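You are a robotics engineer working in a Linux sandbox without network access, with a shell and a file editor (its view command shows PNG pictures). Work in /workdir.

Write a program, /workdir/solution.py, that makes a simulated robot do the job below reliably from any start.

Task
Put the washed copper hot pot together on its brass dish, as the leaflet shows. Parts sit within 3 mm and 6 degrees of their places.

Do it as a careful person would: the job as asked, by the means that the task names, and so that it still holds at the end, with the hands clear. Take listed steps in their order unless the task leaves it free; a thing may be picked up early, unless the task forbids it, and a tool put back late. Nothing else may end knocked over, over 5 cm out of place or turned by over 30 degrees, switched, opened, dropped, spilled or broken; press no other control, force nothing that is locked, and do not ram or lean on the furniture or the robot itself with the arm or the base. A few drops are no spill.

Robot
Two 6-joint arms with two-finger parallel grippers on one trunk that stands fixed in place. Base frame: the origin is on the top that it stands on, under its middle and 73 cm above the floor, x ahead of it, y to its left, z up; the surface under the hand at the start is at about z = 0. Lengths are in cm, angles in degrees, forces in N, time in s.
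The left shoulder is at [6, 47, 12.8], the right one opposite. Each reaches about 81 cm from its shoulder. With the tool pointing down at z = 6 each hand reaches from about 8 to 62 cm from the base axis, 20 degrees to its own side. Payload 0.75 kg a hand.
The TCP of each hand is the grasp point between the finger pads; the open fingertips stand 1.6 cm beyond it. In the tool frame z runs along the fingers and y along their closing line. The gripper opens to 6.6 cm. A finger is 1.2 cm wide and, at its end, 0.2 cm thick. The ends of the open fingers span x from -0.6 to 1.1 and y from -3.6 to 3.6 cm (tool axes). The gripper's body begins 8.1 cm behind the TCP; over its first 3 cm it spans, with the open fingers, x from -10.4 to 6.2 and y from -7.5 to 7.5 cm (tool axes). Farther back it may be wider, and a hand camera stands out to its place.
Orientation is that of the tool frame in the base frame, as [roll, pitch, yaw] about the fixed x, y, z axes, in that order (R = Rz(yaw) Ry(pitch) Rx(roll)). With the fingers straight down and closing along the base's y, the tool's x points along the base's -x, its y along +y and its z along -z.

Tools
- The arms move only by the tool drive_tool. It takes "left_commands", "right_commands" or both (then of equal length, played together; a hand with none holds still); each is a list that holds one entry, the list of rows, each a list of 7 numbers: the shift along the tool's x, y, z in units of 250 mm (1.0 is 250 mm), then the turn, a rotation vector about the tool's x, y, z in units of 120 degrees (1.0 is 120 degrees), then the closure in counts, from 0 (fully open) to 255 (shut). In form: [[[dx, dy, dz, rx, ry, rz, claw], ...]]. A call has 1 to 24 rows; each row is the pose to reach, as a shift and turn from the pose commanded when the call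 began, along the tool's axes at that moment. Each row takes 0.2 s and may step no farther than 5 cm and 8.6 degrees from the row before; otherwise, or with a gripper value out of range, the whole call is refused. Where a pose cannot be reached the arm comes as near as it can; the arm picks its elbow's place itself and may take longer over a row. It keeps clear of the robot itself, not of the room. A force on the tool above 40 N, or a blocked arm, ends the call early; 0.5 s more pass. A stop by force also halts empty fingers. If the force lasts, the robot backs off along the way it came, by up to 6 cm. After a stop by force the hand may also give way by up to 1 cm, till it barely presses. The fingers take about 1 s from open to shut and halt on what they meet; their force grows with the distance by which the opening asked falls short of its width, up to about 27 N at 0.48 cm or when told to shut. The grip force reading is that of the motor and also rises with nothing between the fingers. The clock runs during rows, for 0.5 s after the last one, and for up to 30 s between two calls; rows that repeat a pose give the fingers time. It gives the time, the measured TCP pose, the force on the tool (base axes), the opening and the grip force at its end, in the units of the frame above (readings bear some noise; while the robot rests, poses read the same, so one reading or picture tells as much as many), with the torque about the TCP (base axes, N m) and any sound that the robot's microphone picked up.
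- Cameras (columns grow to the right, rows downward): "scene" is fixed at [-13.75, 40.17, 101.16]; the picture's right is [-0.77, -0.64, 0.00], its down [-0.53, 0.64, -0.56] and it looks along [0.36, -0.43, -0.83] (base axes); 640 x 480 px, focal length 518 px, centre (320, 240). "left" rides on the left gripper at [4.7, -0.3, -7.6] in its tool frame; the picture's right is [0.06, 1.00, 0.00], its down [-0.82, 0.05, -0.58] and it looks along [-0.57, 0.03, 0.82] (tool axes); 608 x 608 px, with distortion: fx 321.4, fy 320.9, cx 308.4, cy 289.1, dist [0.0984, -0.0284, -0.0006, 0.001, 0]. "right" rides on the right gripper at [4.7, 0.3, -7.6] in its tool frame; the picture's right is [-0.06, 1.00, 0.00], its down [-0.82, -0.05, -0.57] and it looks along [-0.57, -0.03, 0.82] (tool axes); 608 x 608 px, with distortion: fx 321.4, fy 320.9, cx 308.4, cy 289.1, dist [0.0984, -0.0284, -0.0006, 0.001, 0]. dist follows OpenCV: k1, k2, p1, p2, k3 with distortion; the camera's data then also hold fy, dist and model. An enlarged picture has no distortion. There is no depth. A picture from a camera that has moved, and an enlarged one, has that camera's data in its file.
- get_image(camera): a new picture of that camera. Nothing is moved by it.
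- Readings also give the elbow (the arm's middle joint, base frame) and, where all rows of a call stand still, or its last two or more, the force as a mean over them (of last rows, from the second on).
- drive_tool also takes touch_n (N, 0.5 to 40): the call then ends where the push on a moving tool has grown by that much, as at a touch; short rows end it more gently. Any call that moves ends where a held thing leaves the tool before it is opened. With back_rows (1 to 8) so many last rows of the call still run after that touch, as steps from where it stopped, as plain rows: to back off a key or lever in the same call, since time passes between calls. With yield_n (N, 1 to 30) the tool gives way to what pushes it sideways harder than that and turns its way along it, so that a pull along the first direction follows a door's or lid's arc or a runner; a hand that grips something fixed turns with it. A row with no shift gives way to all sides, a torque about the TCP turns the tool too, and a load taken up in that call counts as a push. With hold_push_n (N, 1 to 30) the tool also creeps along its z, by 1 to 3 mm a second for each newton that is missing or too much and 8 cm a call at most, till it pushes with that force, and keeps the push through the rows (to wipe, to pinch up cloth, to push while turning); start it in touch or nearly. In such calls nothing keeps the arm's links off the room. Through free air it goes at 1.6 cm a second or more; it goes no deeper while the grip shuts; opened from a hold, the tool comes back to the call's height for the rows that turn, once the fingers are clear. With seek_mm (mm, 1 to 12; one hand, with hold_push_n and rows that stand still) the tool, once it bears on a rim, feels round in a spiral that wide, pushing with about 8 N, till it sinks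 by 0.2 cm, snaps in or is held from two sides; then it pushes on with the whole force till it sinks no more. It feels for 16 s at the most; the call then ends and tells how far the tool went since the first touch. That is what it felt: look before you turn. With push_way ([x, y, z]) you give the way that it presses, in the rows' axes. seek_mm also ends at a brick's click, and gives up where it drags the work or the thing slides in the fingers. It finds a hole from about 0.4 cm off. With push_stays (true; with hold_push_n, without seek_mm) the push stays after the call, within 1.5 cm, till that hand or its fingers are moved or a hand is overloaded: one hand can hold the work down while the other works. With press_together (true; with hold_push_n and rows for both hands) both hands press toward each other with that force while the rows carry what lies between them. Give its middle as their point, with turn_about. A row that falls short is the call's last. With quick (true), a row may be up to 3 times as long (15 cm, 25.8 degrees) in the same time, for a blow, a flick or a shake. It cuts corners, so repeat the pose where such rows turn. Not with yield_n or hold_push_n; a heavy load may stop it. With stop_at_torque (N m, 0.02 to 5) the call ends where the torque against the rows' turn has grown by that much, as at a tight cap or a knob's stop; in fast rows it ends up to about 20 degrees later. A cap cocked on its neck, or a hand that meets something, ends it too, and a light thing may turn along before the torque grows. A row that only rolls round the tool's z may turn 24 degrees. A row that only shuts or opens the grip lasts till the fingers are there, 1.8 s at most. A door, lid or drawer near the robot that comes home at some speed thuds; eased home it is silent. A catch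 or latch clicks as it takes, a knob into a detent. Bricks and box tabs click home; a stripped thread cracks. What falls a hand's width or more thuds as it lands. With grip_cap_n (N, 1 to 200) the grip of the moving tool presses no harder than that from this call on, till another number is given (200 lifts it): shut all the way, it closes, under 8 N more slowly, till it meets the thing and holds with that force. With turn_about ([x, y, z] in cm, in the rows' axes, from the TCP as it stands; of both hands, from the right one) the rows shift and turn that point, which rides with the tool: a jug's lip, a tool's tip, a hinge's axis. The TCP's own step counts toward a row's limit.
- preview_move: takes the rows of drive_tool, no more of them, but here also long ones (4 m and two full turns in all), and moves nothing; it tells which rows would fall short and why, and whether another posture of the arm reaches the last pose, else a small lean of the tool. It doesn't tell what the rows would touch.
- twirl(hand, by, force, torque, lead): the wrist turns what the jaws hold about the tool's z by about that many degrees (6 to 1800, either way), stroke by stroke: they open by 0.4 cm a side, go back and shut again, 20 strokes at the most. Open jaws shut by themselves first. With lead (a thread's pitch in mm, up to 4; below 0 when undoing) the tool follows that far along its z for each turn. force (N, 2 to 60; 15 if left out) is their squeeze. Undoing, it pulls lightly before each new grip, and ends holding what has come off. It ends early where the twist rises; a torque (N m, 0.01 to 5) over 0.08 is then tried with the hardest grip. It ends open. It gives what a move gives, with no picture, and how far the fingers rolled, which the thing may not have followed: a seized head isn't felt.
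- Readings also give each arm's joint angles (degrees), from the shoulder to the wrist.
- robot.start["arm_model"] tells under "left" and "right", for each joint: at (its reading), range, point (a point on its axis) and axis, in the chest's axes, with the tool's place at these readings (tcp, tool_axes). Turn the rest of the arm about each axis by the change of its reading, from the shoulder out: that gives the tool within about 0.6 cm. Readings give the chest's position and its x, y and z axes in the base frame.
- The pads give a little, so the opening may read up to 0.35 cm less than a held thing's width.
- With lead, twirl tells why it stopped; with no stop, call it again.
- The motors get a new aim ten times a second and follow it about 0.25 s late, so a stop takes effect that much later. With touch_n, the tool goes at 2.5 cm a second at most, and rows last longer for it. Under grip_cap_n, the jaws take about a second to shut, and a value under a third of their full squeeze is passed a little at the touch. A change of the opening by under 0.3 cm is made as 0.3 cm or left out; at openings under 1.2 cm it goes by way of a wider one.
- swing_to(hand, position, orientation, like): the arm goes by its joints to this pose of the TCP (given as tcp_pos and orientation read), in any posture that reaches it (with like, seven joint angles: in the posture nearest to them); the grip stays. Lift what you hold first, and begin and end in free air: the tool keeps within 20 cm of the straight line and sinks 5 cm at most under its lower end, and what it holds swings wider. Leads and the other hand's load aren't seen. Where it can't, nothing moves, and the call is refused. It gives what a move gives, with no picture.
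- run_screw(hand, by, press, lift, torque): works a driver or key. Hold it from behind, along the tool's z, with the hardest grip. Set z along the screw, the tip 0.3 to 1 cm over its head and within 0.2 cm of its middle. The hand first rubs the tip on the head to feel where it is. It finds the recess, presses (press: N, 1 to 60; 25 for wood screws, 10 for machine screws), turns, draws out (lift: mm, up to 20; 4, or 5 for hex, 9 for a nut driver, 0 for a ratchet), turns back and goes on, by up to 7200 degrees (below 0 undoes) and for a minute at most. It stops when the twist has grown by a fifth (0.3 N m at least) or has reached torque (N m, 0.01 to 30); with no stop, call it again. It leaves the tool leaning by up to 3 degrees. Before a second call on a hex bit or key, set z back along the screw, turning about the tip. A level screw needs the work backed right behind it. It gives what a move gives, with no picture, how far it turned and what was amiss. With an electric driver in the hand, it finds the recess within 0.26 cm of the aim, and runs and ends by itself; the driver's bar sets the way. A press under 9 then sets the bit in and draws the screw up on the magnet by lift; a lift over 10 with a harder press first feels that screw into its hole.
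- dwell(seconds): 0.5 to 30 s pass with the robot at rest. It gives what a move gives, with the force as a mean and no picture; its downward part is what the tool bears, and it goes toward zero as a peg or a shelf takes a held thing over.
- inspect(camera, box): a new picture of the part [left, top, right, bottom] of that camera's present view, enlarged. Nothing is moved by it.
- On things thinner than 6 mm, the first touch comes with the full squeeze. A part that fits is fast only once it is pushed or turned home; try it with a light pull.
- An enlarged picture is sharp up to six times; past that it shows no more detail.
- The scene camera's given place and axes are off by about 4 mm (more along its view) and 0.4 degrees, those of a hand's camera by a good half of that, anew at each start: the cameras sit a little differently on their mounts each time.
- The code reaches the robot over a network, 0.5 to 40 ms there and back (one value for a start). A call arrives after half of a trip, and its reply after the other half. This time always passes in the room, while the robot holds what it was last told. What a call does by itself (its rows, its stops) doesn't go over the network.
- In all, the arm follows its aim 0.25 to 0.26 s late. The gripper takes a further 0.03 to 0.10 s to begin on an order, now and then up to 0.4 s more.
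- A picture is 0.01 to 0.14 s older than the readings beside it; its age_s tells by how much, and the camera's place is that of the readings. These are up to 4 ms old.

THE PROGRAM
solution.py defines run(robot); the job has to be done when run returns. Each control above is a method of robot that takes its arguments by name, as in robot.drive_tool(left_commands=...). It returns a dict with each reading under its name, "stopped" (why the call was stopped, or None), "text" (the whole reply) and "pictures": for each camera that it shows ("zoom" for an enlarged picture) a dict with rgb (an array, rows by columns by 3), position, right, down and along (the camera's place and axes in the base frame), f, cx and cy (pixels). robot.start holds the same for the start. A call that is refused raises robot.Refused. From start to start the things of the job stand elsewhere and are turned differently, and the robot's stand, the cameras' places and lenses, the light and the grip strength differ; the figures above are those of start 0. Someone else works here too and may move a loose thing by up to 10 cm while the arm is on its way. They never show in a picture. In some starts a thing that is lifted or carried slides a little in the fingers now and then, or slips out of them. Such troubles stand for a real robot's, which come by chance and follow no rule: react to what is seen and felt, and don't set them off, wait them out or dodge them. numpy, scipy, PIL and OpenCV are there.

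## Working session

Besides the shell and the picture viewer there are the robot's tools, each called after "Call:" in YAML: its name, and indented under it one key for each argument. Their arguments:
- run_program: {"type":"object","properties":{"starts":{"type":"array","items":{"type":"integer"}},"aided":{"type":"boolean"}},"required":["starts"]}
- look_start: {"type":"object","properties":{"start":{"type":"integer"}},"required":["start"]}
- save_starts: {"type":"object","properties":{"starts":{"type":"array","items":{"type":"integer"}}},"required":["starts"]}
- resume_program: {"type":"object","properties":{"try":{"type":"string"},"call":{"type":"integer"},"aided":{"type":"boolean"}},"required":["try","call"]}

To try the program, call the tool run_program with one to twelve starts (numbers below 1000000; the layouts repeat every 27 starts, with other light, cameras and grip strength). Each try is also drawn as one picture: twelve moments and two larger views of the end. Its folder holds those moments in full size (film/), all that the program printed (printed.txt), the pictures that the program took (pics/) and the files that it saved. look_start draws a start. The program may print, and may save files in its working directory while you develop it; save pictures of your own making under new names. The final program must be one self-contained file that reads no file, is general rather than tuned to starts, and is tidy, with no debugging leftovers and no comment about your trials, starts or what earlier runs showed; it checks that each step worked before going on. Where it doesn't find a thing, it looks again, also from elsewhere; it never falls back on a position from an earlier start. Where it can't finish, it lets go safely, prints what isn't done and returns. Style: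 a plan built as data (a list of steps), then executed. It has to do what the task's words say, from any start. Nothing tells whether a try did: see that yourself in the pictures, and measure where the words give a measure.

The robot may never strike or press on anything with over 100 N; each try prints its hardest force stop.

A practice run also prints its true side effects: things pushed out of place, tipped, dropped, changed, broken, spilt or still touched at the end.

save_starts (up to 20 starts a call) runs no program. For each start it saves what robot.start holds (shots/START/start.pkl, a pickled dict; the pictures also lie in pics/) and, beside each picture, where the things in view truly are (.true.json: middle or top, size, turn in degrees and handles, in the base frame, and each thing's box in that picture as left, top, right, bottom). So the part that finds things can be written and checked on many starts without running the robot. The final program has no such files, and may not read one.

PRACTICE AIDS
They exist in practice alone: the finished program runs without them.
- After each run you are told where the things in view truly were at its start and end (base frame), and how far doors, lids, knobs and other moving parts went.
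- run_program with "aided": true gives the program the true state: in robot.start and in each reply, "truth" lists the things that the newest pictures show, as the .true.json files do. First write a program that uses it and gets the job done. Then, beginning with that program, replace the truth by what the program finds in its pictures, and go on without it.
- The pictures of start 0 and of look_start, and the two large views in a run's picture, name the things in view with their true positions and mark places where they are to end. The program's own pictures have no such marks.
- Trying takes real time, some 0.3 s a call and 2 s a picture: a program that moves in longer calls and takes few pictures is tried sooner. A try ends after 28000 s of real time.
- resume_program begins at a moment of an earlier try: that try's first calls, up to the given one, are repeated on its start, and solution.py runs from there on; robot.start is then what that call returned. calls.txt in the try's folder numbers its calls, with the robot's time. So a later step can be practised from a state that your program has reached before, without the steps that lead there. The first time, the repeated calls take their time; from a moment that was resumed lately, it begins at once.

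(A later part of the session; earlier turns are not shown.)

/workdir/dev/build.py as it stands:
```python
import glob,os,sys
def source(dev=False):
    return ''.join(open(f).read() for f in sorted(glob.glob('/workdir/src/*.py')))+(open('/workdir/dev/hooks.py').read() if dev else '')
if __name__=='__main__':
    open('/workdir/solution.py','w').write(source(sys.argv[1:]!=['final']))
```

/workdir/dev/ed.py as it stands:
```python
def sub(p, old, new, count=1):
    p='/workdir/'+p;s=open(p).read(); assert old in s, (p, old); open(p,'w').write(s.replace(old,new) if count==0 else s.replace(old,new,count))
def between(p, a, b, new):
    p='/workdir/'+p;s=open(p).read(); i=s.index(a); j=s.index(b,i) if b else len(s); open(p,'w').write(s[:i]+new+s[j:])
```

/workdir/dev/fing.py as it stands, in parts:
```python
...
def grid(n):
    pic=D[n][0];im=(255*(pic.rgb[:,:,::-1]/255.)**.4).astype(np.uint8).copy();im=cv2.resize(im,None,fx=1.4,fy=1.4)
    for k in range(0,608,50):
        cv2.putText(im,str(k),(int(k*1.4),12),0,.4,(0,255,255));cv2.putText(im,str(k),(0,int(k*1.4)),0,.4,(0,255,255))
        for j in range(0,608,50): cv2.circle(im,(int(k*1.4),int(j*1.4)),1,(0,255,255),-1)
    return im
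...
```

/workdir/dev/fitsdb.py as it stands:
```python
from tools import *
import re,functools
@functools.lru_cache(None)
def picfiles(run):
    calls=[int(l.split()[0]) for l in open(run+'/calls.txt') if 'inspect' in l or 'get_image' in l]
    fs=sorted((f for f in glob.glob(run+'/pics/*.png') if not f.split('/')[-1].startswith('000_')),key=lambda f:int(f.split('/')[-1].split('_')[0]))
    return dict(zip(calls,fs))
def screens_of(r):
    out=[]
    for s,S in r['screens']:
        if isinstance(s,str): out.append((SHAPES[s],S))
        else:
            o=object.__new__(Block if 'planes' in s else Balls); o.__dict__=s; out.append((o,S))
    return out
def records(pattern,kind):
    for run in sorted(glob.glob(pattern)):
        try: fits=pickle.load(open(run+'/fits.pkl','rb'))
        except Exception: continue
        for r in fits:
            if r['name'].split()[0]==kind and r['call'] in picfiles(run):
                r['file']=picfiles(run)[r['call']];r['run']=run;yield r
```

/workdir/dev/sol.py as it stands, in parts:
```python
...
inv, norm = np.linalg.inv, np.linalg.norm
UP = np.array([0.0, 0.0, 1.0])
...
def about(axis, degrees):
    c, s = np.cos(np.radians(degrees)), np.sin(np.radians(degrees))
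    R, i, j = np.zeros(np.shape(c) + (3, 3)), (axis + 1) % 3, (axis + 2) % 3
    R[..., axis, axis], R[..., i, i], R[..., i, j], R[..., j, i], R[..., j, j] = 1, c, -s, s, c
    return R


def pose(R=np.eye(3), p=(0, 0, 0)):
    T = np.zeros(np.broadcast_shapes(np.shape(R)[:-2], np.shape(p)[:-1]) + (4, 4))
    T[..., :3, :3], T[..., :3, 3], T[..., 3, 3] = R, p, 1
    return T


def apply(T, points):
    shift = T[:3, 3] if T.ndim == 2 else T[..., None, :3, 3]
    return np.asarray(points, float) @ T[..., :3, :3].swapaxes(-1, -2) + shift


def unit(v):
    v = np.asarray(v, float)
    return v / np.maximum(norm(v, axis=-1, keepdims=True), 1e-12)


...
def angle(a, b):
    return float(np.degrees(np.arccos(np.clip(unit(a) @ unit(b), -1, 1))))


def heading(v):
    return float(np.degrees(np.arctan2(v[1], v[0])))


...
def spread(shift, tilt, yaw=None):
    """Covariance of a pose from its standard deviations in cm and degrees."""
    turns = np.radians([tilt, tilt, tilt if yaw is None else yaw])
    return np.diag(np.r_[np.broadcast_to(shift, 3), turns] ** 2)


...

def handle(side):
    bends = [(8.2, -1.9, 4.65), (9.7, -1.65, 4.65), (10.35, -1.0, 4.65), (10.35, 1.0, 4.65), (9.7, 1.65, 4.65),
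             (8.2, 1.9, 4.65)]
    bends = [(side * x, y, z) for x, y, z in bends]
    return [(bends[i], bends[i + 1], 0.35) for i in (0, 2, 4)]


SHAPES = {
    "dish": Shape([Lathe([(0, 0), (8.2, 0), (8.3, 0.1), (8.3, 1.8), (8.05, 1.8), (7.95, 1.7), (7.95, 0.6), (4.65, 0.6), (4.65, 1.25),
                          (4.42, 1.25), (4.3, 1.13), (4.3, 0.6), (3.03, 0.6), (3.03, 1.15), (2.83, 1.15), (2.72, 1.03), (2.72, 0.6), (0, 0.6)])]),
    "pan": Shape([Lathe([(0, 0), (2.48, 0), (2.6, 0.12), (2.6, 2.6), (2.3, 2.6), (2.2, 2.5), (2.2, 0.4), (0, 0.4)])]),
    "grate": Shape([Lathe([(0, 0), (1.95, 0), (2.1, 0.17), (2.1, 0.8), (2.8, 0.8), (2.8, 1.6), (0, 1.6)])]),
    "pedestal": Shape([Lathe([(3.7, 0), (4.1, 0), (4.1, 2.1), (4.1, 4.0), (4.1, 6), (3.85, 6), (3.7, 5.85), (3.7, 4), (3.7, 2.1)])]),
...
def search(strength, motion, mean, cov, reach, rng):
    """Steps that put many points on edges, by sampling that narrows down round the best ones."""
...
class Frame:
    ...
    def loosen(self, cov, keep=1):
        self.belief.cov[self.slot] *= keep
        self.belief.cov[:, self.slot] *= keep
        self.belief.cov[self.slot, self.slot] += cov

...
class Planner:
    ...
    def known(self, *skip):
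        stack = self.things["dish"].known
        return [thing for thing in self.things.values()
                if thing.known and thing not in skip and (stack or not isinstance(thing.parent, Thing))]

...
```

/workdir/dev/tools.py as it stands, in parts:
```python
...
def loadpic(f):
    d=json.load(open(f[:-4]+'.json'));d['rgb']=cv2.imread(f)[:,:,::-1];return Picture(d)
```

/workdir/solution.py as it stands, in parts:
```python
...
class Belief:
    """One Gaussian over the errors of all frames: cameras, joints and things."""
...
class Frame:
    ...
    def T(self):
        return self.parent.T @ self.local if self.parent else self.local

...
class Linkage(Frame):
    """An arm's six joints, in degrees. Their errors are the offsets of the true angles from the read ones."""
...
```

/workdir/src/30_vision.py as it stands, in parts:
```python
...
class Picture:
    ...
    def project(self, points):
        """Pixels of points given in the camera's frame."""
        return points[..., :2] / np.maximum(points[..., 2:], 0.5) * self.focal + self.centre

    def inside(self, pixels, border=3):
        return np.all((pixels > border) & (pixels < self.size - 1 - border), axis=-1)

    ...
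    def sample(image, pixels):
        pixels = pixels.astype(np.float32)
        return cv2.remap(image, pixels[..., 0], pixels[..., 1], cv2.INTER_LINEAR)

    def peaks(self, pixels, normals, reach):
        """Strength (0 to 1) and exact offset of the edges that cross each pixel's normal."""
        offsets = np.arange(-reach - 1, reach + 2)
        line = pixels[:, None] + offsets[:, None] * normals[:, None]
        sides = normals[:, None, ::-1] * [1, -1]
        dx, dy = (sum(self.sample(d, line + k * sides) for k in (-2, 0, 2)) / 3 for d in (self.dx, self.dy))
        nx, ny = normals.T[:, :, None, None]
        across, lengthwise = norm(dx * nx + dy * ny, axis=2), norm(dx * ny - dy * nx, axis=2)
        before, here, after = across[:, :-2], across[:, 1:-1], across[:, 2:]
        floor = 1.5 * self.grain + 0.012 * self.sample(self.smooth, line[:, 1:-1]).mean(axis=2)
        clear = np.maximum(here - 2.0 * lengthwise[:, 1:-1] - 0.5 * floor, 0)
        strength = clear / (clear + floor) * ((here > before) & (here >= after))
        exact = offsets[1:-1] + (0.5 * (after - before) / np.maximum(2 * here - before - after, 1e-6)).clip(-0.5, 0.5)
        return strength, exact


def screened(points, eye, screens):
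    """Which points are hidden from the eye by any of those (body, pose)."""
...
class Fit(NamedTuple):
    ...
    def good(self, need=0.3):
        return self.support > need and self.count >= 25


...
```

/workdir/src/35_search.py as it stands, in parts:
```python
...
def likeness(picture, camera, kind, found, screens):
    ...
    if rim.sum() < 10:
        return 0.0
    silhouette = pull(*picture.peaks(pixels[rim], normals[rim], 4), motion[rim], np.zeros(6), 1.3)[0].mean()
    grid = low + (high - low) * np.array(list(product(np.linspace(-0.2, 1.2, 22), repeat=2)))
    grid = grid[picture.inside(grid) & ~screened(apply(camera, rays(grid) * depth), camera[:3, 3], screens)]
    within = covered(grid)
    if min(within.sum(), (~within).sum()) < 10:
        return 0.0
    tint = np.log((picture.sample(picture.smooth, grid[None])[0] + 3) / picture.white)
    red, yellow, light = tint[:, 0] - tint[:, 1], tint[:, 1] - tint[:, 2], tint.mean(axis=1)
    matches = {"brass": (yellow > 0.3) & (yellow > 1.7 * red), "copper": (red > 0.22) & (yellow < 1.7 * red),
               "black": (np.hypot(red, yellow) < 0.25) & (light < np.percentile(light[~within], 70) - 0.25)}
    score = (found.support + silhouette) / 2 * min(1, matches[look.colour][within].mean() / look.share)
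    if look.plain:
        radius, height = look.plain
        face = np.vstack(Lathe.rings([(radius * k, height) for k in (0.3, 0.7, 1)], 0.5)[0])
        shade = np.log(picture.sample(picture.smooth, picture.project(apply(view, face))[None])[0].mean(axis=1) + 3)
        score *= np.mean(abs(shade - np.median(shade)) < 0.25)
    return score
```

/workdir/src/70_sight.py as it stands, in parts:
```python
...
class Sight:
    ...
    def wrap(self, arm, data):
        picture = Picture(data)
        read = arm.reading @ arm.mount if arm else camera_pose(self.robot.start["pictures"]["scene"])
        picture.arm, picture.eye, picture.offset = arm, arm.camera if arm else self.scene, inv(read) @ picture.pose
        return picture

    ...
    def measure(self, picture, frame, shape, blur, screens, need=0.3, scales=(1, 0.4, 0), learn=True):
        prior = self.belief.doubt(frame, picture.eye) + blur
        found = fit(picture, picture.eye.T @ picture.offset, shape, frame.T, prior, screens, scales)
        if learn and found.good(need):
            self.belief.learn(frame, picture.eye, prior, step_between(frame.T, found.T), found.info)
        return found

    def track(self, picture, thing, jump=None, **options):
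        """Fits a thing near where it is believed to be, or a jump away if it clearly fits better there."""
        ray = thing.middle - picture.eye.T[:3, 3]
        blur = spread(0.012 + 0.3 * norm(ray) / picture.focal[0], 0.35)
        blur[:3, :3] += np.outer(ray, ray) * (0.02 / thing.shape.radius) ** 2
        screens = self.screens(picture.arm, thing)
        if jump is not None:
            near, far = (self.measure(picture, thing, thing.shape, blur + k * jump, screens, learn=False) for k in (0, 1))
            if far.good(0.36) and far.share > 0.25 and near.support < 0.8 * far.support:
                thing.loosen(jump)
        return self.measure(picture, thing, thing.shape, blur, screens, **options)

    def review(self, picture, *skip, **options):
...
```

View /tmp/m.png

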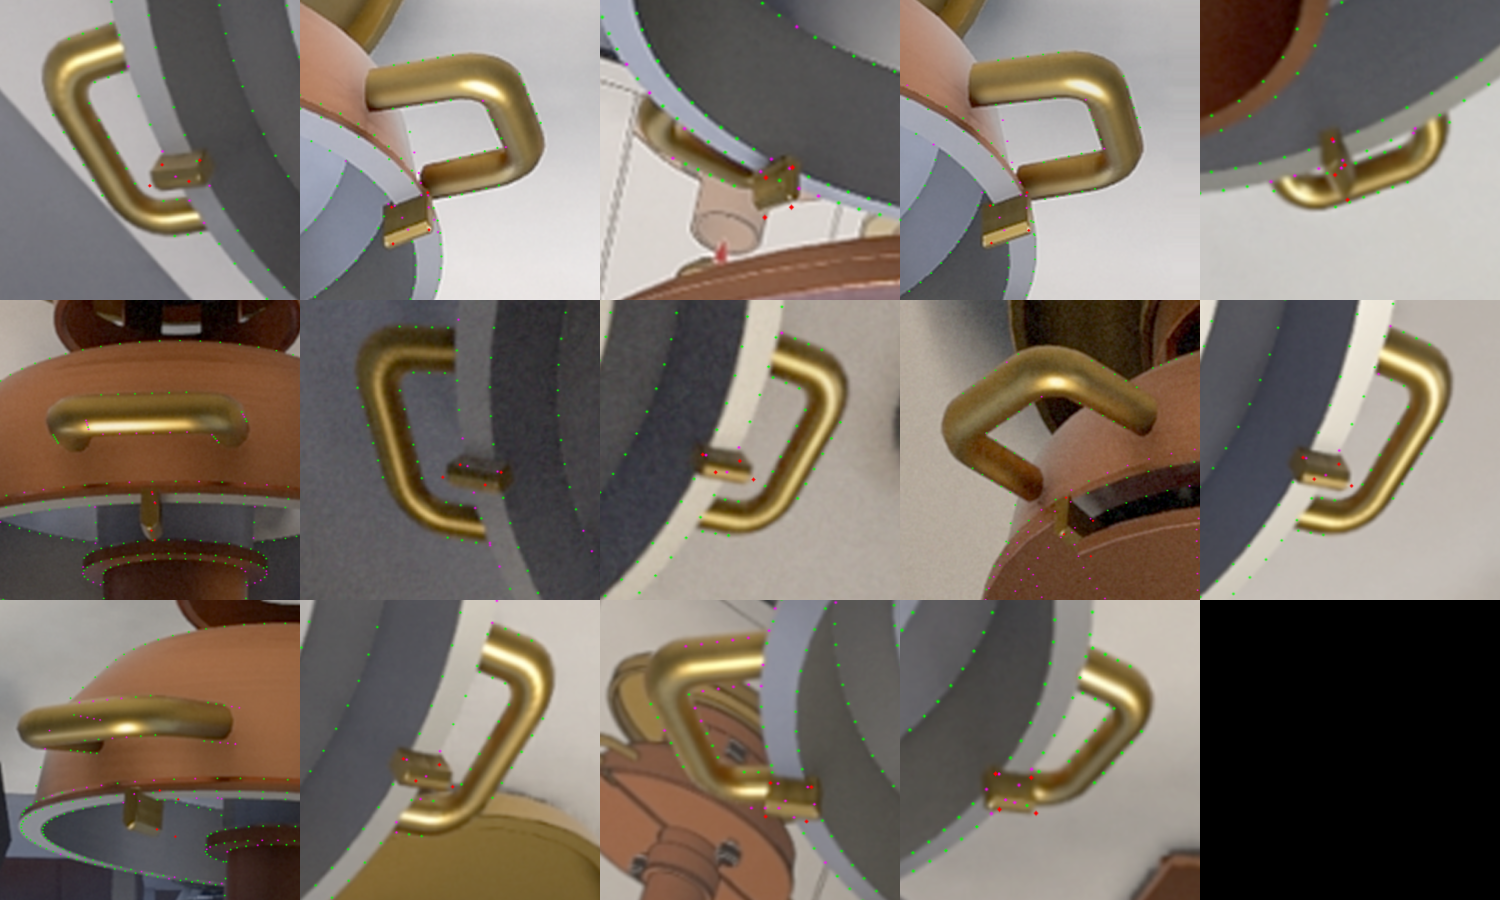

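```bash
cd /workdir && python3 - <<'E'
import sys; sys.path.insert(0,'dev')
from ed import *
between('src/20_shapes.py','def handle(side):','SHAPES = {','''def handle(side):
    bends = [(8.3, -1.77, 4.4), (9.7, -1.6, 4.73), (10.28, -1.0, 4.75), (10.28, 1.0, 4.75), (9.7, 1.6, 4.73), (8.3, 1.77, 4.4)]
    bends = [(side * x, y, z) for x, y, z in bends]
    return [(bends[i], bends[i + 1], 0.37) for i in (0, 2, 4)]


''')
sub('src/30_vision.py','''    def peaks(self''','''    def tints(self, pixels):
        """Redness, yellowness and lightness against the picture's white."""
        r, g, b = np.moveaxis(np.log((self.sample(self.smooth, pixels) + 3) / self.white), -1, 0)
        return r - g, g - b, (r + g + b) / 3

    def peaks(self''')
sub('src/35_search.py','''    tint = np.log((picture.sample(picture.smooth, grid[None])[0] + 3) / picture.white)
    red, yellow, light = tint[:, 0] - tint[:, 1], tint[:, 1] - tint[:, 2], tint.mean(axis=1)
''','''    red, yellow, light = (tint[0] for tint in picture.tints(grid[None]))
''')
open('src/35_search.py','a').write('''

def handle_yaw(picture, camera, shape, T, screens):
    """By how many degrees the brass handles stand off where T has them, or 0 if the picture leaves that open."""
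    yaws, eye, along = np.arange(-90, 90), camera[:3, 3], np.linspace(0.15, 1, 7)[:, None]
    turned = T @ pose(about(2, yaws))
    points = apply(turned, np.vstack([a + along * (b - a) for a, b, _ in shape.rods]))
    ends = apply(turned, np.repeat([a for a, _, _ in shape.rods], len(along), axis=0))
    across = 0.65 * unit(np.cross(points - ends, eye - points))
    pixels = picture.project(apply(inv(camera), [points, points + across, points - across]))
    seen = picture.inside(pixels).all(axis=0)
    seen[seen] = ~screened(points[seen], eye, screens + [(shape, T)])
    on, left, right = ((yellow > 0.25) & (yellow > 1.5 * red) for red, yellow, _ in map(picture.tints, pixels))
    score = gaussian_filter1d((seen & on & ~left & ~right).sum(axis=1) / seen.sum(axis=1).clip(14), 1.5, mode="wrap")
    best = yaws[score.argmax()]
    return best if score.max() > max(0.4, 2 * score[abs(wrap(yaws - best, 180)) > 15].max()) else 0
''')
sub('src/70_sight.py','''        return self.measure(picture, thing, thing.shape, blur, screens, **options)
''','''        found = self.measure(picture, thing, thing.shape, blur, screens, **options)
        if thing.kind == "pot" and found.good() and not any(each.parent is thing for each in self.planner.known()):
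            yaw = handle_yaw(picture, picture.eye.T @ picture.offset, thing.shape, found.T, screens)
            if abs(yaw) > 2 and (abs(yaw) < 15 or angle(ray, -UP) < 50):
                thing.local = thing.local @ pose(about(2, heading((inv(thing.T) @ found.T)[:3, 0]) + yaw))
                thing.loosen(spread(0, 0, 2))
        return found
''')
E
cat > /tmp/b.py <<'E'
import sys; sys.path.insert(0,'/workdir/dev')
from fitsdb import *
R=list(records('/workdir/runs/01[78]_start*','pot'));last=None;seen=set()
for r in R:
    key_=(r['run'],r['phase'],tuple(np.round(r['view'][:3,3]/3)))
    if key_ in seen: continue
    seen.add(key_);p=loadpic(r['file']);t=time.time();y=handle_yaw(p,r['cam'],SHAPES['pot'],r['T'],screens_of(r))
    if r['run']!=last: print('\n',r['run'][-12:]);last=r['run']
    print(f"{y}@{angle(r['T'][:3,3]-r['cam'][:3,3],-UP):.0f}" if y else '.',end=' ')
print(time.time()-t)
E
OMP_NUM_THREADS=1 timeout 500 python3 /tmp/b.py; grep -v "   fit\|match" runs/018_start201/log.txt | awk '/PICK pot/{f=1} f' | cut -c1-220 | head -70
```

```text
[143] PICK pot right lean -40 [ 38.84 -28.42   0.79] tilt 0 q [ 15.   8. 118.  50.  40. -90.] t 279.8
[143]   route right 19 to [ 38.89 -28.31  16.92] zmax 25.8 q [ 15.   1. 110.  39.  50. -75.]
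[144]   grip 6.6 -> 6.58
[147]   settle 2 calls, off [-0.04 -0.01 -0.1 ] 0.2 sag [ 0.02 -0.09 -0.   -0.55 -0.19  0.56]
[148]   grip 6.6 -> 6.58
[148]   settle 0 calls, off [-0.04  0.04 -0.08] 0.2 sag [ 0.02 -0.09 -0.   -0.55 -0.19  0.56]
[149]   glide off [0.06 0.04 0.03] lag-sag [-0.1  -0.09  0.13  0.03  0.06 -0.01]
[149]   settle 0 calls, off [0.06 0.04 0.03] 0.2 sag [ 0.02 -0.09 -0.   -0.55 -0.19  0.56]
[150]   grip 0 -> 4.45
[152]   settle 1 calls, off [-0.26 -0.11 -0.77] 1.4 sag [ 0.02 -0.85 -0.69 -0.15 -0.31  0.24]
[152] PLACE pot right
[152]   route right 33 to [40.63  9.8  18.93] zmax 19.4 q [ 57.  52.  32.   7.  57. -15.]
[154]   route left 26 to [41.23 26.5  19.43] zmax 25.2 q [ -9.  15.  94. -51.  74. 104.]
[156]   grip 6.6 -> 6.55
[158]   watch None rel [-0.01  0.16  3.41] tilt 0.6 yaw -0.8 sd [0.06 0.1  0.06] misfit [0.16 3.53]
[163]   settle 5 calls, off [-0.02 -0.12 -0.36] 0.6 sag [-0.09 -2.52  0.18  0.58 -1.12 -0.09]
[166] TEXT stopped in row 4 (right hand): the force on the tool passed its limit at 40 N (the readings are from after the stop); the commanded pose is now the measured one ['stops so far: 1, the hardest at 40 N', 'stoppe
[166] TROUBLE in glide the right arm stopped: stopped in row 4 (right hand): the force on the tool passed its limit at 40 N (the readings are from after the stop); the commanded pose is now the measured one
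[166] RECOVER
[167] TEXT None ['stops so far: 1, the hardest at 40 N']
[167]   grip 6.55 -> 6.55
[168] TEXT None ['stops so far: 1, the hardest at 40 N']
[168]   grip 6.6 -> 6.55
[169] TEXT None ['stops so far: 1, the hardest at 40 N']
[169] SETDOWN [34.24 -8.    0.8 ]
[169]   route right 27 to [34.31 -8.04 12.99] zmax 19.6 q [ 40.  32.  77.  40.  70. -98.]
[170] TEXT stopped in row 6 (right hand): the force on the tool passed its limit at 40 N (the readings are from after the stop); the commanded pose is now the measured one ['stops so far: 2, the hardest at 40 N', 'stoppe
[170] TROUBLE in set_down the right arm stopped: stopped in row 6 (right hand): the force on the tool passed its limit at 40 N (the readings are from after the stop); the commanded pose is now the measured one
[170] RECOVER
[171] TEXT None ['stops so far: 2, the hardest at 40 N']
[171]   grip 6.55 -> 6.55
[172] TEXT None ['stops so far: 2, the hardest at 40 N']
[172]   grip 6.6 -> 6.55
[173] TEXT None ['stops so far: 2, the hardest at 40 N']
[173] SETDOWN [42.24 -8.    0.8 ]
[173]   route right 37 to [42.18 -8.06 12.99] zmax 19.7 q [ 57.  30.  81. -39.  45.  60.]
[174] TEXT stopped in row 3 (right hand): the force on the tool passed its limit at 40 N (the readings are from after the stop); the commanded pose is now the measured one ['stops so far: 3, the hardest at 40 N', 'stoppe
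[174] TROUBLE in set_down the right arm stopped: stopped in row 3 (right hand): the force on the tool passed its limit at 40 N (the readings are from after the stop); the commanded pose is now the measured one
[174] RECOVER
[175] TEXT None ['stops so far: 3, the hardest at 40 N']
[175]   grip 6.55 -> 6.55
[176] TEXT None ['stops so far: 3, the hardest at 40 N']
[176]   grip 6.6 -> 6.55
[177] TEXT None ['stops so far: 3, the hardest at 40 N']
[177] SETDOWN [30.24 -8.    0.8 ]
[177]   route right 18 to [30.29 -8.06 12.99] zmax 19.6 q [ 45.  22.  93.  42.  53. -87.]
[178] TEXT stopped in row 4 (right hand): the force on the tool passed its limit at 40 N (the readings are from after the stop); the commanded pose is now the measured one ['stops so far: 4, the hardest at 40 N', 'stoppe
[178] TROUBLE in set_down the right arm stopped: stopped in row 4 (right hand): the force on the tool passed its limit at 40 N (the readings are from after the stop); the commanded pose is now the measured one
[178] RECOVER
[179] TEXT None ['stops so far: 4, the hardest at 40 N']
[179]   grip 6.55 -> 6.55
[180] TEXT None ['stops so far: 4, the hardest at 40 N']
[180]   grip 6.6 -> 6.55
[181] TEXT None ['stops so far: 4, the hardest at 40 N']
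[181] SETDOWN [42.24 -8.    0.8 ]
[181]   route right 18 to [42.26 -8.08 12.99] zmax 19.6 q [ 40.  29.  83.  33.  41. -59.]
[182] TEXT None ['stops so far: 4, the hardest at 40 N']
[184] TEXT None ['stops so far: 4, the hardest at 40 N']
[185] TEXT None ['stops so far: 4, the hardest at 40 N']
[185]   settle 2 calls, off [-0.26 -0.13 -0.64] 0.7 sag [-0.15 -0.7  -0.86 -0.6   0.26  0.28]
[186] TEXT None ['stops so far: 4, the hardest at 40 N']
[186]   glide off [0.28 0.21 0.92] lag-sag [ 0.02  0.67  0.4  -0.05  0.34 -0.07]
[186]   release
[187] TEXT None ['stops so far: 4, the hardest at 40 N']
[187]   grip 6.6 -> 6.61
[188] TEXT None ['stops so far: 4, the hardest at 40 N']
[188]   grip 6.6 -> 6.61
[188] SURVEY
[188]   route left 26 to [27.01 47.   25.79] zmax 25.8 q [  0. -17. 100.   1.  98.   1.]
[189] TEXT None ['stops so far: 4, the hardest at 40 N']Traceback (most recent call last):
  File "<stdin>", line 3, in <module>
  File "/workdir/dev/ed.py", line 4, in between
    p='/workdir/'+p;s=open(p).read(); i=s.index(a); j=s.index(b,i) if b else len(s); open(p,'w').write(s[:i]+new+s[j:])
                                        ~~~~~~~^^^
ValueError: substring not found
Traceback (most recent call last):
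  File "/tmp/b.py", line 7, in <module>
    seen.add(key_);p=loadpic(r['file']);t=time.time();y=handle_yaw(p,r['cam'],SHAPES['pot'],r['T'],screens_of(r))
                                                        ^^^^^^^^^^
NameError: name 'handle_yaw' is not defined
```

```bash
cd /workdir && grep -n "def handle\|def knob" src/*.py; for d in runs/01[0-8]*; do [ -f $d/log.txt ] && echo "$d $(grep -A1 'PLACE pot' $d/log.txt | grep route | sed 's/.*route//' | tr '\n' ';') stops $(grep -c 'TROUBLE.*force' $d/log.txt)"; done | grep zmax; grep -h "PLACE\|route\|TROUBLE.*force" runs/01[0-8]*/log.txt | grep -B2 "TROUBLE" | cut -c1-120 | head -40
```

```text
src/25_parts.py:3:def knob(at, top):
src/25_parts.py:8:def handle(side):
runs/015_start3  right 25 to [30.93 -1.51 18.94] zmax 20.1 q [62. 37. 51. -1. 81.  4.]; stops 0
runs/018_start200  right 40 to [29.05  3.81 18.98] zmax 20.7 q [67. 38. 50. -3. 70. -3.]; stops 0
runs/018_start201  right 33 to [40.63  9.8  18.93] zmax 19.4 q [ 57.  52.  32.   7.  57. -15.]; left 18 to [40.68  9.67 18.99] zmax 20.4 q [-46.  22.  78.  -4.  52.  10.]; stops 7
runs/018_start202  right 25 to [34.51 -7.57 18.91] zmax 20.1 q [54. 30. 61. -1. 77.  1.]; stops 0
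runs/018_start203  right 32 to [44.86 -2.91 18.99] zmax 20.7 q [48. 47. 34.  0. 80. -0.]; right 18 to [44.79 -2.97 18.99] zmax 20.7 q [48. 47. 35.  0. 80.  0.]; stops 0
[152]   route right 33 to [40.63  9.8  18.93] zmax 19.4 q [ 57.  52.  32.   7.  57. -15.]
[154]   route left 26 to [41.23 26.5  19.43] zmax 25.2 q [ -9.  15.  94. -51.  74. 104.]
[166] TROUBLE in glide the right arm stopped: stopped in row 4 (right hand): the force on the tool passed its limit at 4
[169]   route right 27 to [34.31 -8.04 12.99] zmax 19.6 q [ 40.  32.  77.  40.  70. -98.]
[170] TROUBLE in set_down the right arm stopped: stopped in row 6 (right hand): the force on the tool passed its limit a
[173]   route right 37 to [42.18 -8.06 12.99] zmax 19.7 q [ 57.  30.  81. -39.  45.  60.]
[174] TROUBLE in set_down the right arm stopped: stopped in row 3 (right hand): the force on the tool passed its limit a
[177]   route right 18 to [30.29 -8.06 12.99] zmax 19.6 q [ 45.  22.  93.  42.  53. -87.]
[178] TROUBLE in set_down the right arm stopped: stopped in row 4 (right hand): the force on the tool passed its limit a
--
[190]   route right 22 to [ 27.01 -47.    25.79] zmax 25.8 q [  1. -16.  99.  -2.  98.  -1.]
[195]   route left 29 to [42.54 -7.88 17.04] zmax 25.9 q [-52.  51.  37. -16.  56.  29.]
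[208] TROUBLE in glide the left arm stopped: stopped in row 3 (left hand): the force on the tool passed its limit at 40 
--
[233] PLACE pot left
[233]   route left 18 to [40.68  9.67 18.99] zmax 20.4 q [-46.  22.  78.  -4.  52.  10.]
[234] TROUBLE in place the left arm stopped: stopped in row 3 (left hand): the force on the tool passed its limit at 40 
[235]   route left 7 to [34.31 -8.12 12.98] zmax 13.3 q [-63.  46.  50.   3.  54.  -3.]
[236] TROUBLE in set_down the left arm stopped: stopped in row 5 (left hand): the force on the tool passed its limit at 
```

```bash
cd /workdir && python3 - <<'E'
import sys; sys.path.insert(0,'dev')
from ed import *
between('src/25_parts.py','def handle(side):','SHAPES = {','''def handle(side):
    bends = [(8.3, -1.77, 4.4), (9.7, -1.6, 4.73), (10.28, -1.0, 4.75), (10.28, 1.0, 4.75), (9.7, 1.6, 4.73), (8.3, 1.77, 4.4)]
    bends = [(side * x, y, z) for x, y, z in bends]
    return [(bends[i], bends[i + 1], 0.37) for i in (0, 2, 4)]


''')
sub('src/30_vision.py','''    def peaks(self''','''    def tints(self, pixels):
        """Redness, yellowness and lightness against the picture's white."""
        r, g, b = np.moveaxis(np.log((self.sample(self.smooth, pixels) + 3) / self.white), -1, 0)
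        return r - g, g - b, (r + g + b) / 3

    def peaks(self''')
sub('src/35_search.py','''    tint = np.log((picture.sample(picture.smooth, grid[None])[0] + 3) / picture.white)
    red, yellow, light = tint[:, 0] - tint[:, 1], tint[:, 1] - tint[:, 2], tint.mean(axis=1)
''','''    red, yellow, light = (tint[0] for tint in picture.tints(grid[None]))
''')
open('src/35_search.py','a').write('''

def handle_yaw(picture, camera, shape, T, screens):
    """By how many degrees the brass handles stand off where T has them, or 0 if the picture leaves that open."""
    yaws, eye, along = np.arange(-90, 90), camera[:3, 3], np.linspace(0.15, 1, 7)[:, None]
    turned = T @ pose(about(2, yaws))
    points = apply(turned, np.vstack([a + along * (b - a) for a, b, _ in shape.rods]))
    ends = apply(turned, np.repeat([a for a, _, _ in shape.rods], len(along), axis=0))
    across = 0.65 * unit(np.cross(points - ends, eye - points))
    pixels = picture.project(apply(inv(camera), [points, points + across, points - across]))
    seen = picture.inside(pixels).all(axis=0)
    seen[seen] = ~screened(points[seen], eye, screens + [(shape, T)])
    on, left, right = ((yellow > 0.25) & (yellow > 1.5 * red) for red, yellow, _ in map(picture.tints, pixels))
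    score = gaussian_filter1d((seen & on & ~left & ~right).sum(axis=1) / seen.sum(axis=1).clip(14), 1.5, mode="wrap")
    best = yaws[score.argmax()]
    return best if score.max() > max(0.4, 2 * score[abs(wrap(yaws - best, 180)) > 15].max()) else 0
''')
sub('src/70_sight.py','''        return self.measure(picture, thing, thing.shape, blur, screens, **options)
''','''        found = self.measure(picture, thing, thing.shape, blur, screens, **options)
        if thing.kind == "pot" and found.good() and not any(each.parent is thing for each in self.planner.known()):
            yaw = handle_yaw(picture, picture.eye.T @ picture.offset, thing.shape, found.T, screens)
            if abs(yaw) > 2 and (abs(yaw) < 15 or angle(ray, -UP) < 50):
                thing.local = thing.local @ pose(about(2, heading((inv(thing.T) @ found.T)[:3, 0]) + yaw))
                thing.loosen(spread(0, 0, 2))
        return found
''')
E
OMP_NUM_THREADS=1 timeout 500 python3 /tmp/b.py
python3 - <<'E'
import sys; sys.path.insert(0,'/workdir/dev')
import build
open('/workdir/solution.py','w').write(build.source()+'''
def run(robot):
    np.set_printoptions(precision=1,suppress=True,linewidth=200)
    j=Linkage(Belief(),np.array([0,0,0.]),None)
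    m=robot.start.get('arm_model')
    r=robot.dwell(seconds=.5)
    def tool(r): return pose(Rotation.from_euler('xyz',r['right_orientation'],degrees=True).as_matrix(),r['right_tcp_pos'])
    R=tool(r)[:3,:3];out=unit((tool(r)[:3,3]-[6,-47,0])*[1,1,0])
    def move(v,n):
        rows=[[*map(float,R.T@v*(k+1)/n/25),0,0,0,255] for k in range(n)]
        r=robot.drive_tool(right_commands=[rows]);F=np.array(r['right_wrist_force'])
        print('move',round(float(v@out),1),round(float(v[2]),1),n,'bend',r['right_joint angles'][3],'Fr',round(float(F@out),1),'Fz',F[2],(r['stopped'] or '')[:18])
    move(UP*4,8)
    for d,n in((-1,8),(-1,8),(1,8),(1,8),(-2,4),(2,4),(-3,3),(3,3),(-4,16),(-2,2),(2,2),(-4,2),(4,2),(-4,16),(-4,2),(4,2),(-6,2),(6,2),(-6,12),(-8,2),(8,2)): move(out*d,n)
''')
E
```

```text
 017_start200
-43@60 
 017_start201
. 
 017_start202
-1@59 
 017_start203
1@61 
 018_start200
-42@60 -44@53 -41@65 . -43@18 -41@20 . . . -43@17 . . -37@52 . . . . . . . . . . . . . . . . -38@63 . . . . . 
 018_start201
. 72@49 72@69 69@77 70@53 . 71@24 70@29 70@66 . . 71@23 73@23 
 018_start202
-1@59 4@68 . 2@15 . . 1@21 . . -2@17 . . . . . -1@52 . . . . . . . -1@14 
 018_start203
. . . 1@17 2@20 . . . . 3@18 . . 3@41 . . . . 6@86 1@51 . . . . 4@20 4@24 0.011342048645019531
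```

Call:
resume_program:
  try: "018_start201"
  call: 163

```text
start 201: the program ran to its end; ended at 365 s after 23 calls; force stops 2, the hardest at 40 N; side effects: pot bowl is still touched; picture: runs/019_start201/film.png
truly, at the start (base frame, cm): brass dish middle [40.3, 9.9, 1.7], turned 156.0 degrees; ash pan middle [21.3, 16.0, 2.1], turned -153.0 degrees; charcoal grate middle [22.5, -31.9, 1.6], turned -44.0 degrees; copper pedestal middle [39.2, 27.2, 3.8], turned 1.0 degrees; copper pot middle [38.8, -28.3, 5.8], turned -90.0 degrees; half lid middle [42.1, 47.8, 2.3], turned -49.0 degrees; half lid middle [14.6, 30.5, 2.0], turned 95.0 degrees; chimney pipe middle [19.9, -18.3, 4.1], turned 88.0 degrees; damper middle [16.5, -9.7, 2.1], turned -114.0 degrees; white prep board middle [35.0, 6.6, 0.4], turned -89.0 degrees; hot pot leaflet middle [65.8, 3.9, 13.3], turned -91.0 degrees
truly, at the end (base frame, cm): brass dish middle [40.3, 9.9, 1.7], turned 156.0 degrees; copper pedestal middle [40.3, 10.0, 4.4], turned 26.0 degrees; copper pot middle [33.5, -1.3, 14.5], turned -82.0 degrees; half lid middle [42.1, 47.8, 2.3], turned -49.0 degrees; half lid middle [14.6, 30.5, 2.0], turned 95.0 degrees; chimney pipe middle [19.9, -18.3, 4.1], turned 88.0 degrees; damper middle [16.5, -9.7, 2.1], turned -114.0 degrees; white prep board middle [35.0, 6.6, 0.4], turned -89.0 degrees; hot pot leaflet middle [65.8, 3.9, 13.3], turned -91.0 degrees
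move 0.0 4.0 8 bend 26.0 Fr -24.5 Fz -13.9 
move -1.0 -0.0 8 bend 31.4 Fr -6.3 Fz -3.5 stopped in row 7 (
move -1.0 -0.0 8 bend 37.3 Fr -6.7 Fz -4.3 stopped in row 7 (
move 1.0 0.0 8 bend 32.3 Fr -27.6 Fz -12.8 
move 1.0 0.0 8 bend 15.9 Fr -11.5 Fz -5.4 
move -2.0 -0.0 4 bend 39.2 Fr 34.5 Fz -0.1 
move 2.0 0.0 4 bend 14.8 Fr -9.7 Fz -6.4 
move -3.0 -0.0 3 bend 45.3 Fr 33.2 Fz -0.2 
move 3.0 0.0 3 bend 15.2 Fr -9.8 Fz -5.6 
move -4.0 -0.0 16 bend 50.9 Fr 30.0 Fz -0.9 
move -2.0 -0.0 2 bend 59.9 Fr 26.8 Fz -0.5 
move 2.0 0.0 2 bend 52.5 Fr -22.1 Fz -11.0 
move -4.0 -0.0 2 bend 67.8 Fr 23.1 Fz -4.2 
move 4.0 0.0 2 bend 52.5 Fr -21.5 Fz -9.6 
move -4.0 -0.0 16 bend 67.6 Fr 24.9 Fz -3.9 
move -4.0 -0.0 2 bend 80.4 Fr 20.4 Fz -4.7 
move 4.0 0.0 2 bend 69.0 Fr -18.8 Fz -9.2 
move -6.0 -0.0 2 bend 85.9 Fr 18.6 Fz -3.2 
move 6.0 0.0 2 bend 69.2 Fr -18.1 Fz -9.7 
move -6.0 -0.0 12 bend 85.9 Fr 19.3 Fz -4.3 
move -8.0 -0.0 2 bend 104.5 Fr 13.9 Fz -4.0 
move 8.0 0.0 2 bend 87.5 Fr -12.8 Fz -9.0
```

```bash
cd /workdir && grep -h "PICK" runs/01[578]*/log.txt | sed 's/\[ */[/g' | awk '{print}' | python3 -c "
import sys,re
for l in sys.stdin:
    q=[float(x) for x in re.search(r'q \[(.*?)\]',l).group(1).split()]
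    if q[2]<60 or q[2]>135: print(l.strip()[:110])
"; echo; grep -h -A1 "PLACE" runs/01[578]*/log.txt | grep -v "^--" | paste - - | python3 -c "
import sys,re
for l in sys.stdin:
    m=re.search(r'q \[(.*?)\]',l)
    if m and float(m.group(1).split()[2])<60: print(re.sub(r'\s+',' ',l.strip())[:130])
"; awk -F'[][]' '$2>=195 && $2<=208' runs/018_start201/log.txt | grep -v "fit\|TEXT None" | cut -c1-130; cat dev/plantest.py
```

```text
[58] PICK grate right lean -30 [15.24 -29.81   0.43] tilt 12 q [102.   9. 139. -42.  60. 152.] t 71.3
[58] PICK grate right lean -30 [22.47 -31.9    0.75] tilt 1 q [70.  -0. 140. -45.  47. 114.] t 120.4
[195] PICK pot left lean -40 [42.67 -7.64  0.91] tilt 1 q [-52.  53.  48. -19.  45.  34.] t 380.5
[221] PICK pot left lean -30 [38.57 -8.24  0.79] tilt 1 q [-62.  53.  44.  11.  54. -21.] t 433.7
[186] PICK lid 1 left lean -30 [20.65 29.61  0.69] tilt 1 q [-84.   -7.  144.   35.   53. -122.] t 363.8
[294] PICK pipe right lean -10 [16.13 -34.22   1.18] tilt 16 q [64.  -24.  141.   -7.   57. -110.] t 565.3
[310] PICK pipe right lean -10 [16.45 -35.12   0.6 ] tilt 16 q [65.  -22.  142.  -10.   58. -122.] t 598.3

[22] PLACE pan left [22] route left 42 to [30.89 -1.9 7.43] zmax 8.9 q [-63. 45. 58. -2. 65. -7.]
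[116] PLACE pedestal left [116] route left 19 to [33.64 0.85 12.63] zmax 14.0 q [-59. 41. 55. -1. 73. -18.]
[162] PLACE pot right [162] route right 25 to [30.93 -1.51 18.94] zmax 20.1 q [62. 37. 51. -1. 81. 4.]
[220] PLACE lid 1 left [220] route left 48 to [37.17 -3.13 21.33] zmax 25.9 q [-61. 50. 24. 7. 88. -33.]
[274] PLACE lid 2 left [274] route left 75 to [24.29 0.08 21.14] zmax 24.6 q [-68. 42. 37. -4. 100. 126.]
[334] PLACE pipe right [334] route right 48 to [30.94 -1.53 24.65] zmax 27.4 q [62. 30. 52. -2. 76. 6.]
[404] PLACE damper right [404] route right 51 to [30.8 -1.73 26.45] zmax 30.2 q [62. 30. 49. -2. 80. 6.]
[75] PLACE grate right [75] route right 15 to [28.97 3.91 8.56] zmax 10.3 q [67. 48. 52. -4. 68. -1.]
[149] PLACE pot right [149] route right 40 to [29.05 3.81 18.98] zmax 20.7 q [67. 38. 50. -3. 70. -3.]
[187] PLACE lid 1 left [187] route left 46 to [31.87 -2.01 21.32] zmax 25.8 q [-60. 39. 45. -4. 78. 6.]
[282] PLACE lid 1 left [282] route left 34 to [31.45 -2.44 21.25] zmax 25.8 q [-60. 40. 43. -6. 79. 11.]
[368] PLACE lid 1 left [368] route left 48 to [31.42 -2.43 21.25] zmax 25.8 q [-60. 40. 43. -6. 79. 12.]
[456] PLACE lid 1 left [456] route left 34 to [31.17 -2.56 21.25] zmax 25.8 q [-60. 40. 43. -6. 79. 14.]
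[566] PLACE lid 1 left [566] route left 35 to [30.96 -2.69 21.25] zmax 25.8 q [-60. 40. 43. -7. 79. 16.]
[656] PLACE lid 1 left [656] route left 35 to [30.98 -2.7 21.25] zmax 25.8 q [-60. 40. 43. -7. 79. 15.]
[738] PLACE lid 1 left [738] route left 57 to [31.11 -2.65 21.24] zmax 25.9 q [-58. 42. 39. -12. 83. 32.]
[67] PLACE grate right [67] route right 42 to [40.31 9.55 8.62] zmax 10.8 q [60. 60. 34. -5. 57. 5.]
[152] PLACE pot right [152] route right 33 to [40.63 9.8 18.93] zmax 19.4 q [ 57. 52. 32. 7. 57. -15.]
[25] PLACE pan left [25] route left 34 to [34.56 -6.89 7.46] zmax 9.3 q [-62. 54. 45. -0. 59. 1.]
[103] PLACE pedestal left [103] route left 23 to [30.53 -7.35 12.66] zmax 14.2 q [-62. 51. 41. -11. 69. 33.]
[197] PLACE lid 1 left [197] route left 49 to [38.97 -2.79 21.28] zmax 23.5 q [-52. 42. 42. -12. 66. 25.]
[241] PLACE lid 2 left [241] route left 52 to [ 29.53 -12.02 21.25] zmax 23.6 q [-76. 52. 28. 27. 70. -45.]
[264] PLACE lid 2 left [264] route left 54 to [ 29.59 -12. 21.25] zmax 23.6 q [-76. 52. 28. 27. 69. -45.]
[320] PLACE pipe right [320] route right 67 to [34.71 -7.54 24.59] zmax 27.7 q [54. 31. 48. -0. 88. 0.]
[360] PLACE damper right [360] route right 48 to [34.64 -7.52 26.49] zmax 30.2 q [54. 32. 44. -0. 92. 0.]
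[25] PLACE pan right [25] route right 18 to [44.04 -2.97 7.47] zmax 9.4 q [48. 48. 56. 2. 58. -4.]
[94] PLACE grate right [94] route right 23 to [44.53 -2.92 8.62] zmax 10.6 q [48. 47. 54. 0. 60. 0.]
[132] PLACE pedestal left [132] route left 21 to [40.98 -4.33 12.68] zmax 13.6 q [-55. 49. 48. -6. 55. 19.]
[179] PLACE pot right [179] route right 32 to [44.86 -2.91 18.99] zmax 20.7 q [48. 47. 34. 0. 80. -0.]
[210] PLACE pot right [210] route right 18 to [44.79 -2.97 18.99] zmax 20.7 q [48. 47. 35. 0. 80. 0.]
[249] PLACE lid 1 left [249] route left 39 to [49.93 1.04 21.26] zmax 24.0 q [-40. 54. 26. -25. 72. 47.]
[272] PLACE lid 1 left [272] route left 38 to [49.94 1.04 21.26] zmax 24.0 q [-40. 54. 26. -25. 72. 47.]
[322] PLACE lid 2 left [322] route left 63 to [39.09 -6.67 21.28] zmax 23.9 q [-68. 49. 34. 32. 67. -46.]
[371] PLACE pipe right [371] route right 54 to [44.76 -3.01 24.66] zmax 26.4 q [48. 40. 39. 1. 73. -1.]
[414] PLACE damper right [414] route right 70 to [44.48 -3.33 26.57] zmax 30.1 q [48. 40. 35. 1. 77. -0.]
[195] PICK pot left lean -40 [42.67 -7.64  0.91] tilt 1 q [-52.  53.  48. -19.  45.  34.] t 380.5
[195]   route left 29 to [42.54 -7.88 17.04] zmax 25.9 q [-52.  51.  37. -16.  56.  29.]
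[197]   grip 6.6 -> 6.55
[200]   settle 2 calls, off [ 0.02  0.03 -0.33] 0.4 sag [-0.18 -0.1  -0.05  0.02 -0.54 -0.23]
[201]   grip 6.6 -> 6.55
[201]   settle 0 calls, off [ 0.01 -0.02 -0.27] 0.3 sag [-0.18 -0.1  -0.05  0.02 -0.54 -0.23]
[202]   glide off [-0.01  0.01 -0.08] lag-sag [ 0.03 -0.2   0.37 -0.34 -0.48  0.46]
[202]   settle 0 calls, off [-0.01  0.01 -0.08] 0.4 sag [-0.18 -0.1  -0.05  0.02 -0.54 -0.23]
[203]   grip 0 -> 4.42
[208] TEXT stopped in row 3 (left hand): the force on the tool passed its limit at 40 N (the readings are from after the stop); th
[208] TROUBLE in glide the left arm stopped: stopped in row 3 (left hand): the force on the tool passed its limit at 40 N (the rea
[208] RECOVER
from tools import *
import sol
ALL=pickle.load(open('dev/truth.pkl','rb'))
class Rb: pass
def put(arm,T):
    q=arm.solve(T);arm.joints.read=q;arm.joints.correct(0)
def park(arm): return pose(DOWN,arm.shoulder[:3,3]*[1,1,0]+[22,0,25])
for s in map(int,sys.argv[1].split(',')) if len(sys.argv)>1 else range(27):
    rb=Rb();rb.start=pickle.load(open(f'shots/{s}/start.pkl','rb'));B=Belief();arms=[Arm(rb,B,h) for h in('left','right')]
    things={n:Thing(B,n) for n in ['dish']+[p.part for p in PLAN]};k=0
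    for t in ALL[s]:
        n=key(t['name'])
        if n=='lid': k+=1;n=f'lid {k}'
        if n in things: things[n].local=truthpose(t);things[n].known=True
    P=Planner(arms,things);out=[];t0=time.time()
    for a in arms: put(a,park(a))
    for step in PLAN:
        th=things[step.part]
        if not th.known: continue
        seat=things[step.on].T@pose(about(2,step.yaw or 0),step.rise*UP)
        if step.part=='lid 1':
            l=[things['lid 1'],things['lid 2']];src=[P.source_costs(x) for x in l];tg=[P.seat_costs(th,step,seat@pose(about(2,y))) for y in(0,180)]
            c=np.array([[P.transfer_cost(a,b) for b in tg] for a in src])
            if c[0,1]+c[1,0]<c[0,0]+c[1,1]: l[0].local,l[1].local=l[1].local,l[0].local
        txt=step.part[:4]+':'
        try:
            for it in range(3):
                arm,G,T,final=P.leg(th,step,seat);lean=angle(G[:3,2],-UP)*np.sign((G[:3,2]@G[:3,0]*0+G[2,0])*-1 or 1)
                q1=arm.solve(th.T@G);q2=arm.solve(T@G)
                txt+=f"{arm.side[0].upper()}{lean:.0f}"+('' if final else '>')
                arm.opening=th.grip.room
                r=P.route(arm,shifted(th.T@G,6*UP));put(arm,shifted(th.T@G,3*UP));th.reset(inv(G),spread(1,1),arm.tool);arm.held=th;arm.opening=th.grip.width
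                hov=T@pose(p=(0,*step.stops[0]))@G if final else shifted(T@G,3*UP)
                r=P.route(arm,hov);put(arm,hov);txt+=f"(n{len(r)} b{min(q1[2],arm.joints.read[2]):.0f})"
                if final:
                    o=P.other(arm);o.opening=6.6;tg=apply(T,[0,0,1.]);v=P.vantages(o,tg,24,28,[(arm.body(20),np.eye(4))]+P.obstacles(th,*[x for x in things.values() if norm((x.T-T)[:2,3])<1]),unit(arm.camera.T[:3,3]-tg))
                    P.route(o,v[0]);e=(v[0]@o.camera.local)[:3,3]-tg;txt+=f"v{norm(e):.0f}/{90-angle(e,UP):.0f}"
                arm.held=None;th.reset(T,spread(1,1));put(arm,shifted(T@G,4*UP));P.route(arm,park(arm));put(arm,park(arm))
                if final: break
        except Trouble as e:
            txt+=' !!'+str(e);th.reset(seat,spread(1,1))
            for a in arms: a.held=None;put(a,park(a))
        out.append(txt)
    print(s,f'{time.time()-t0:.0f}s',' '.join(out),flush=True)
```

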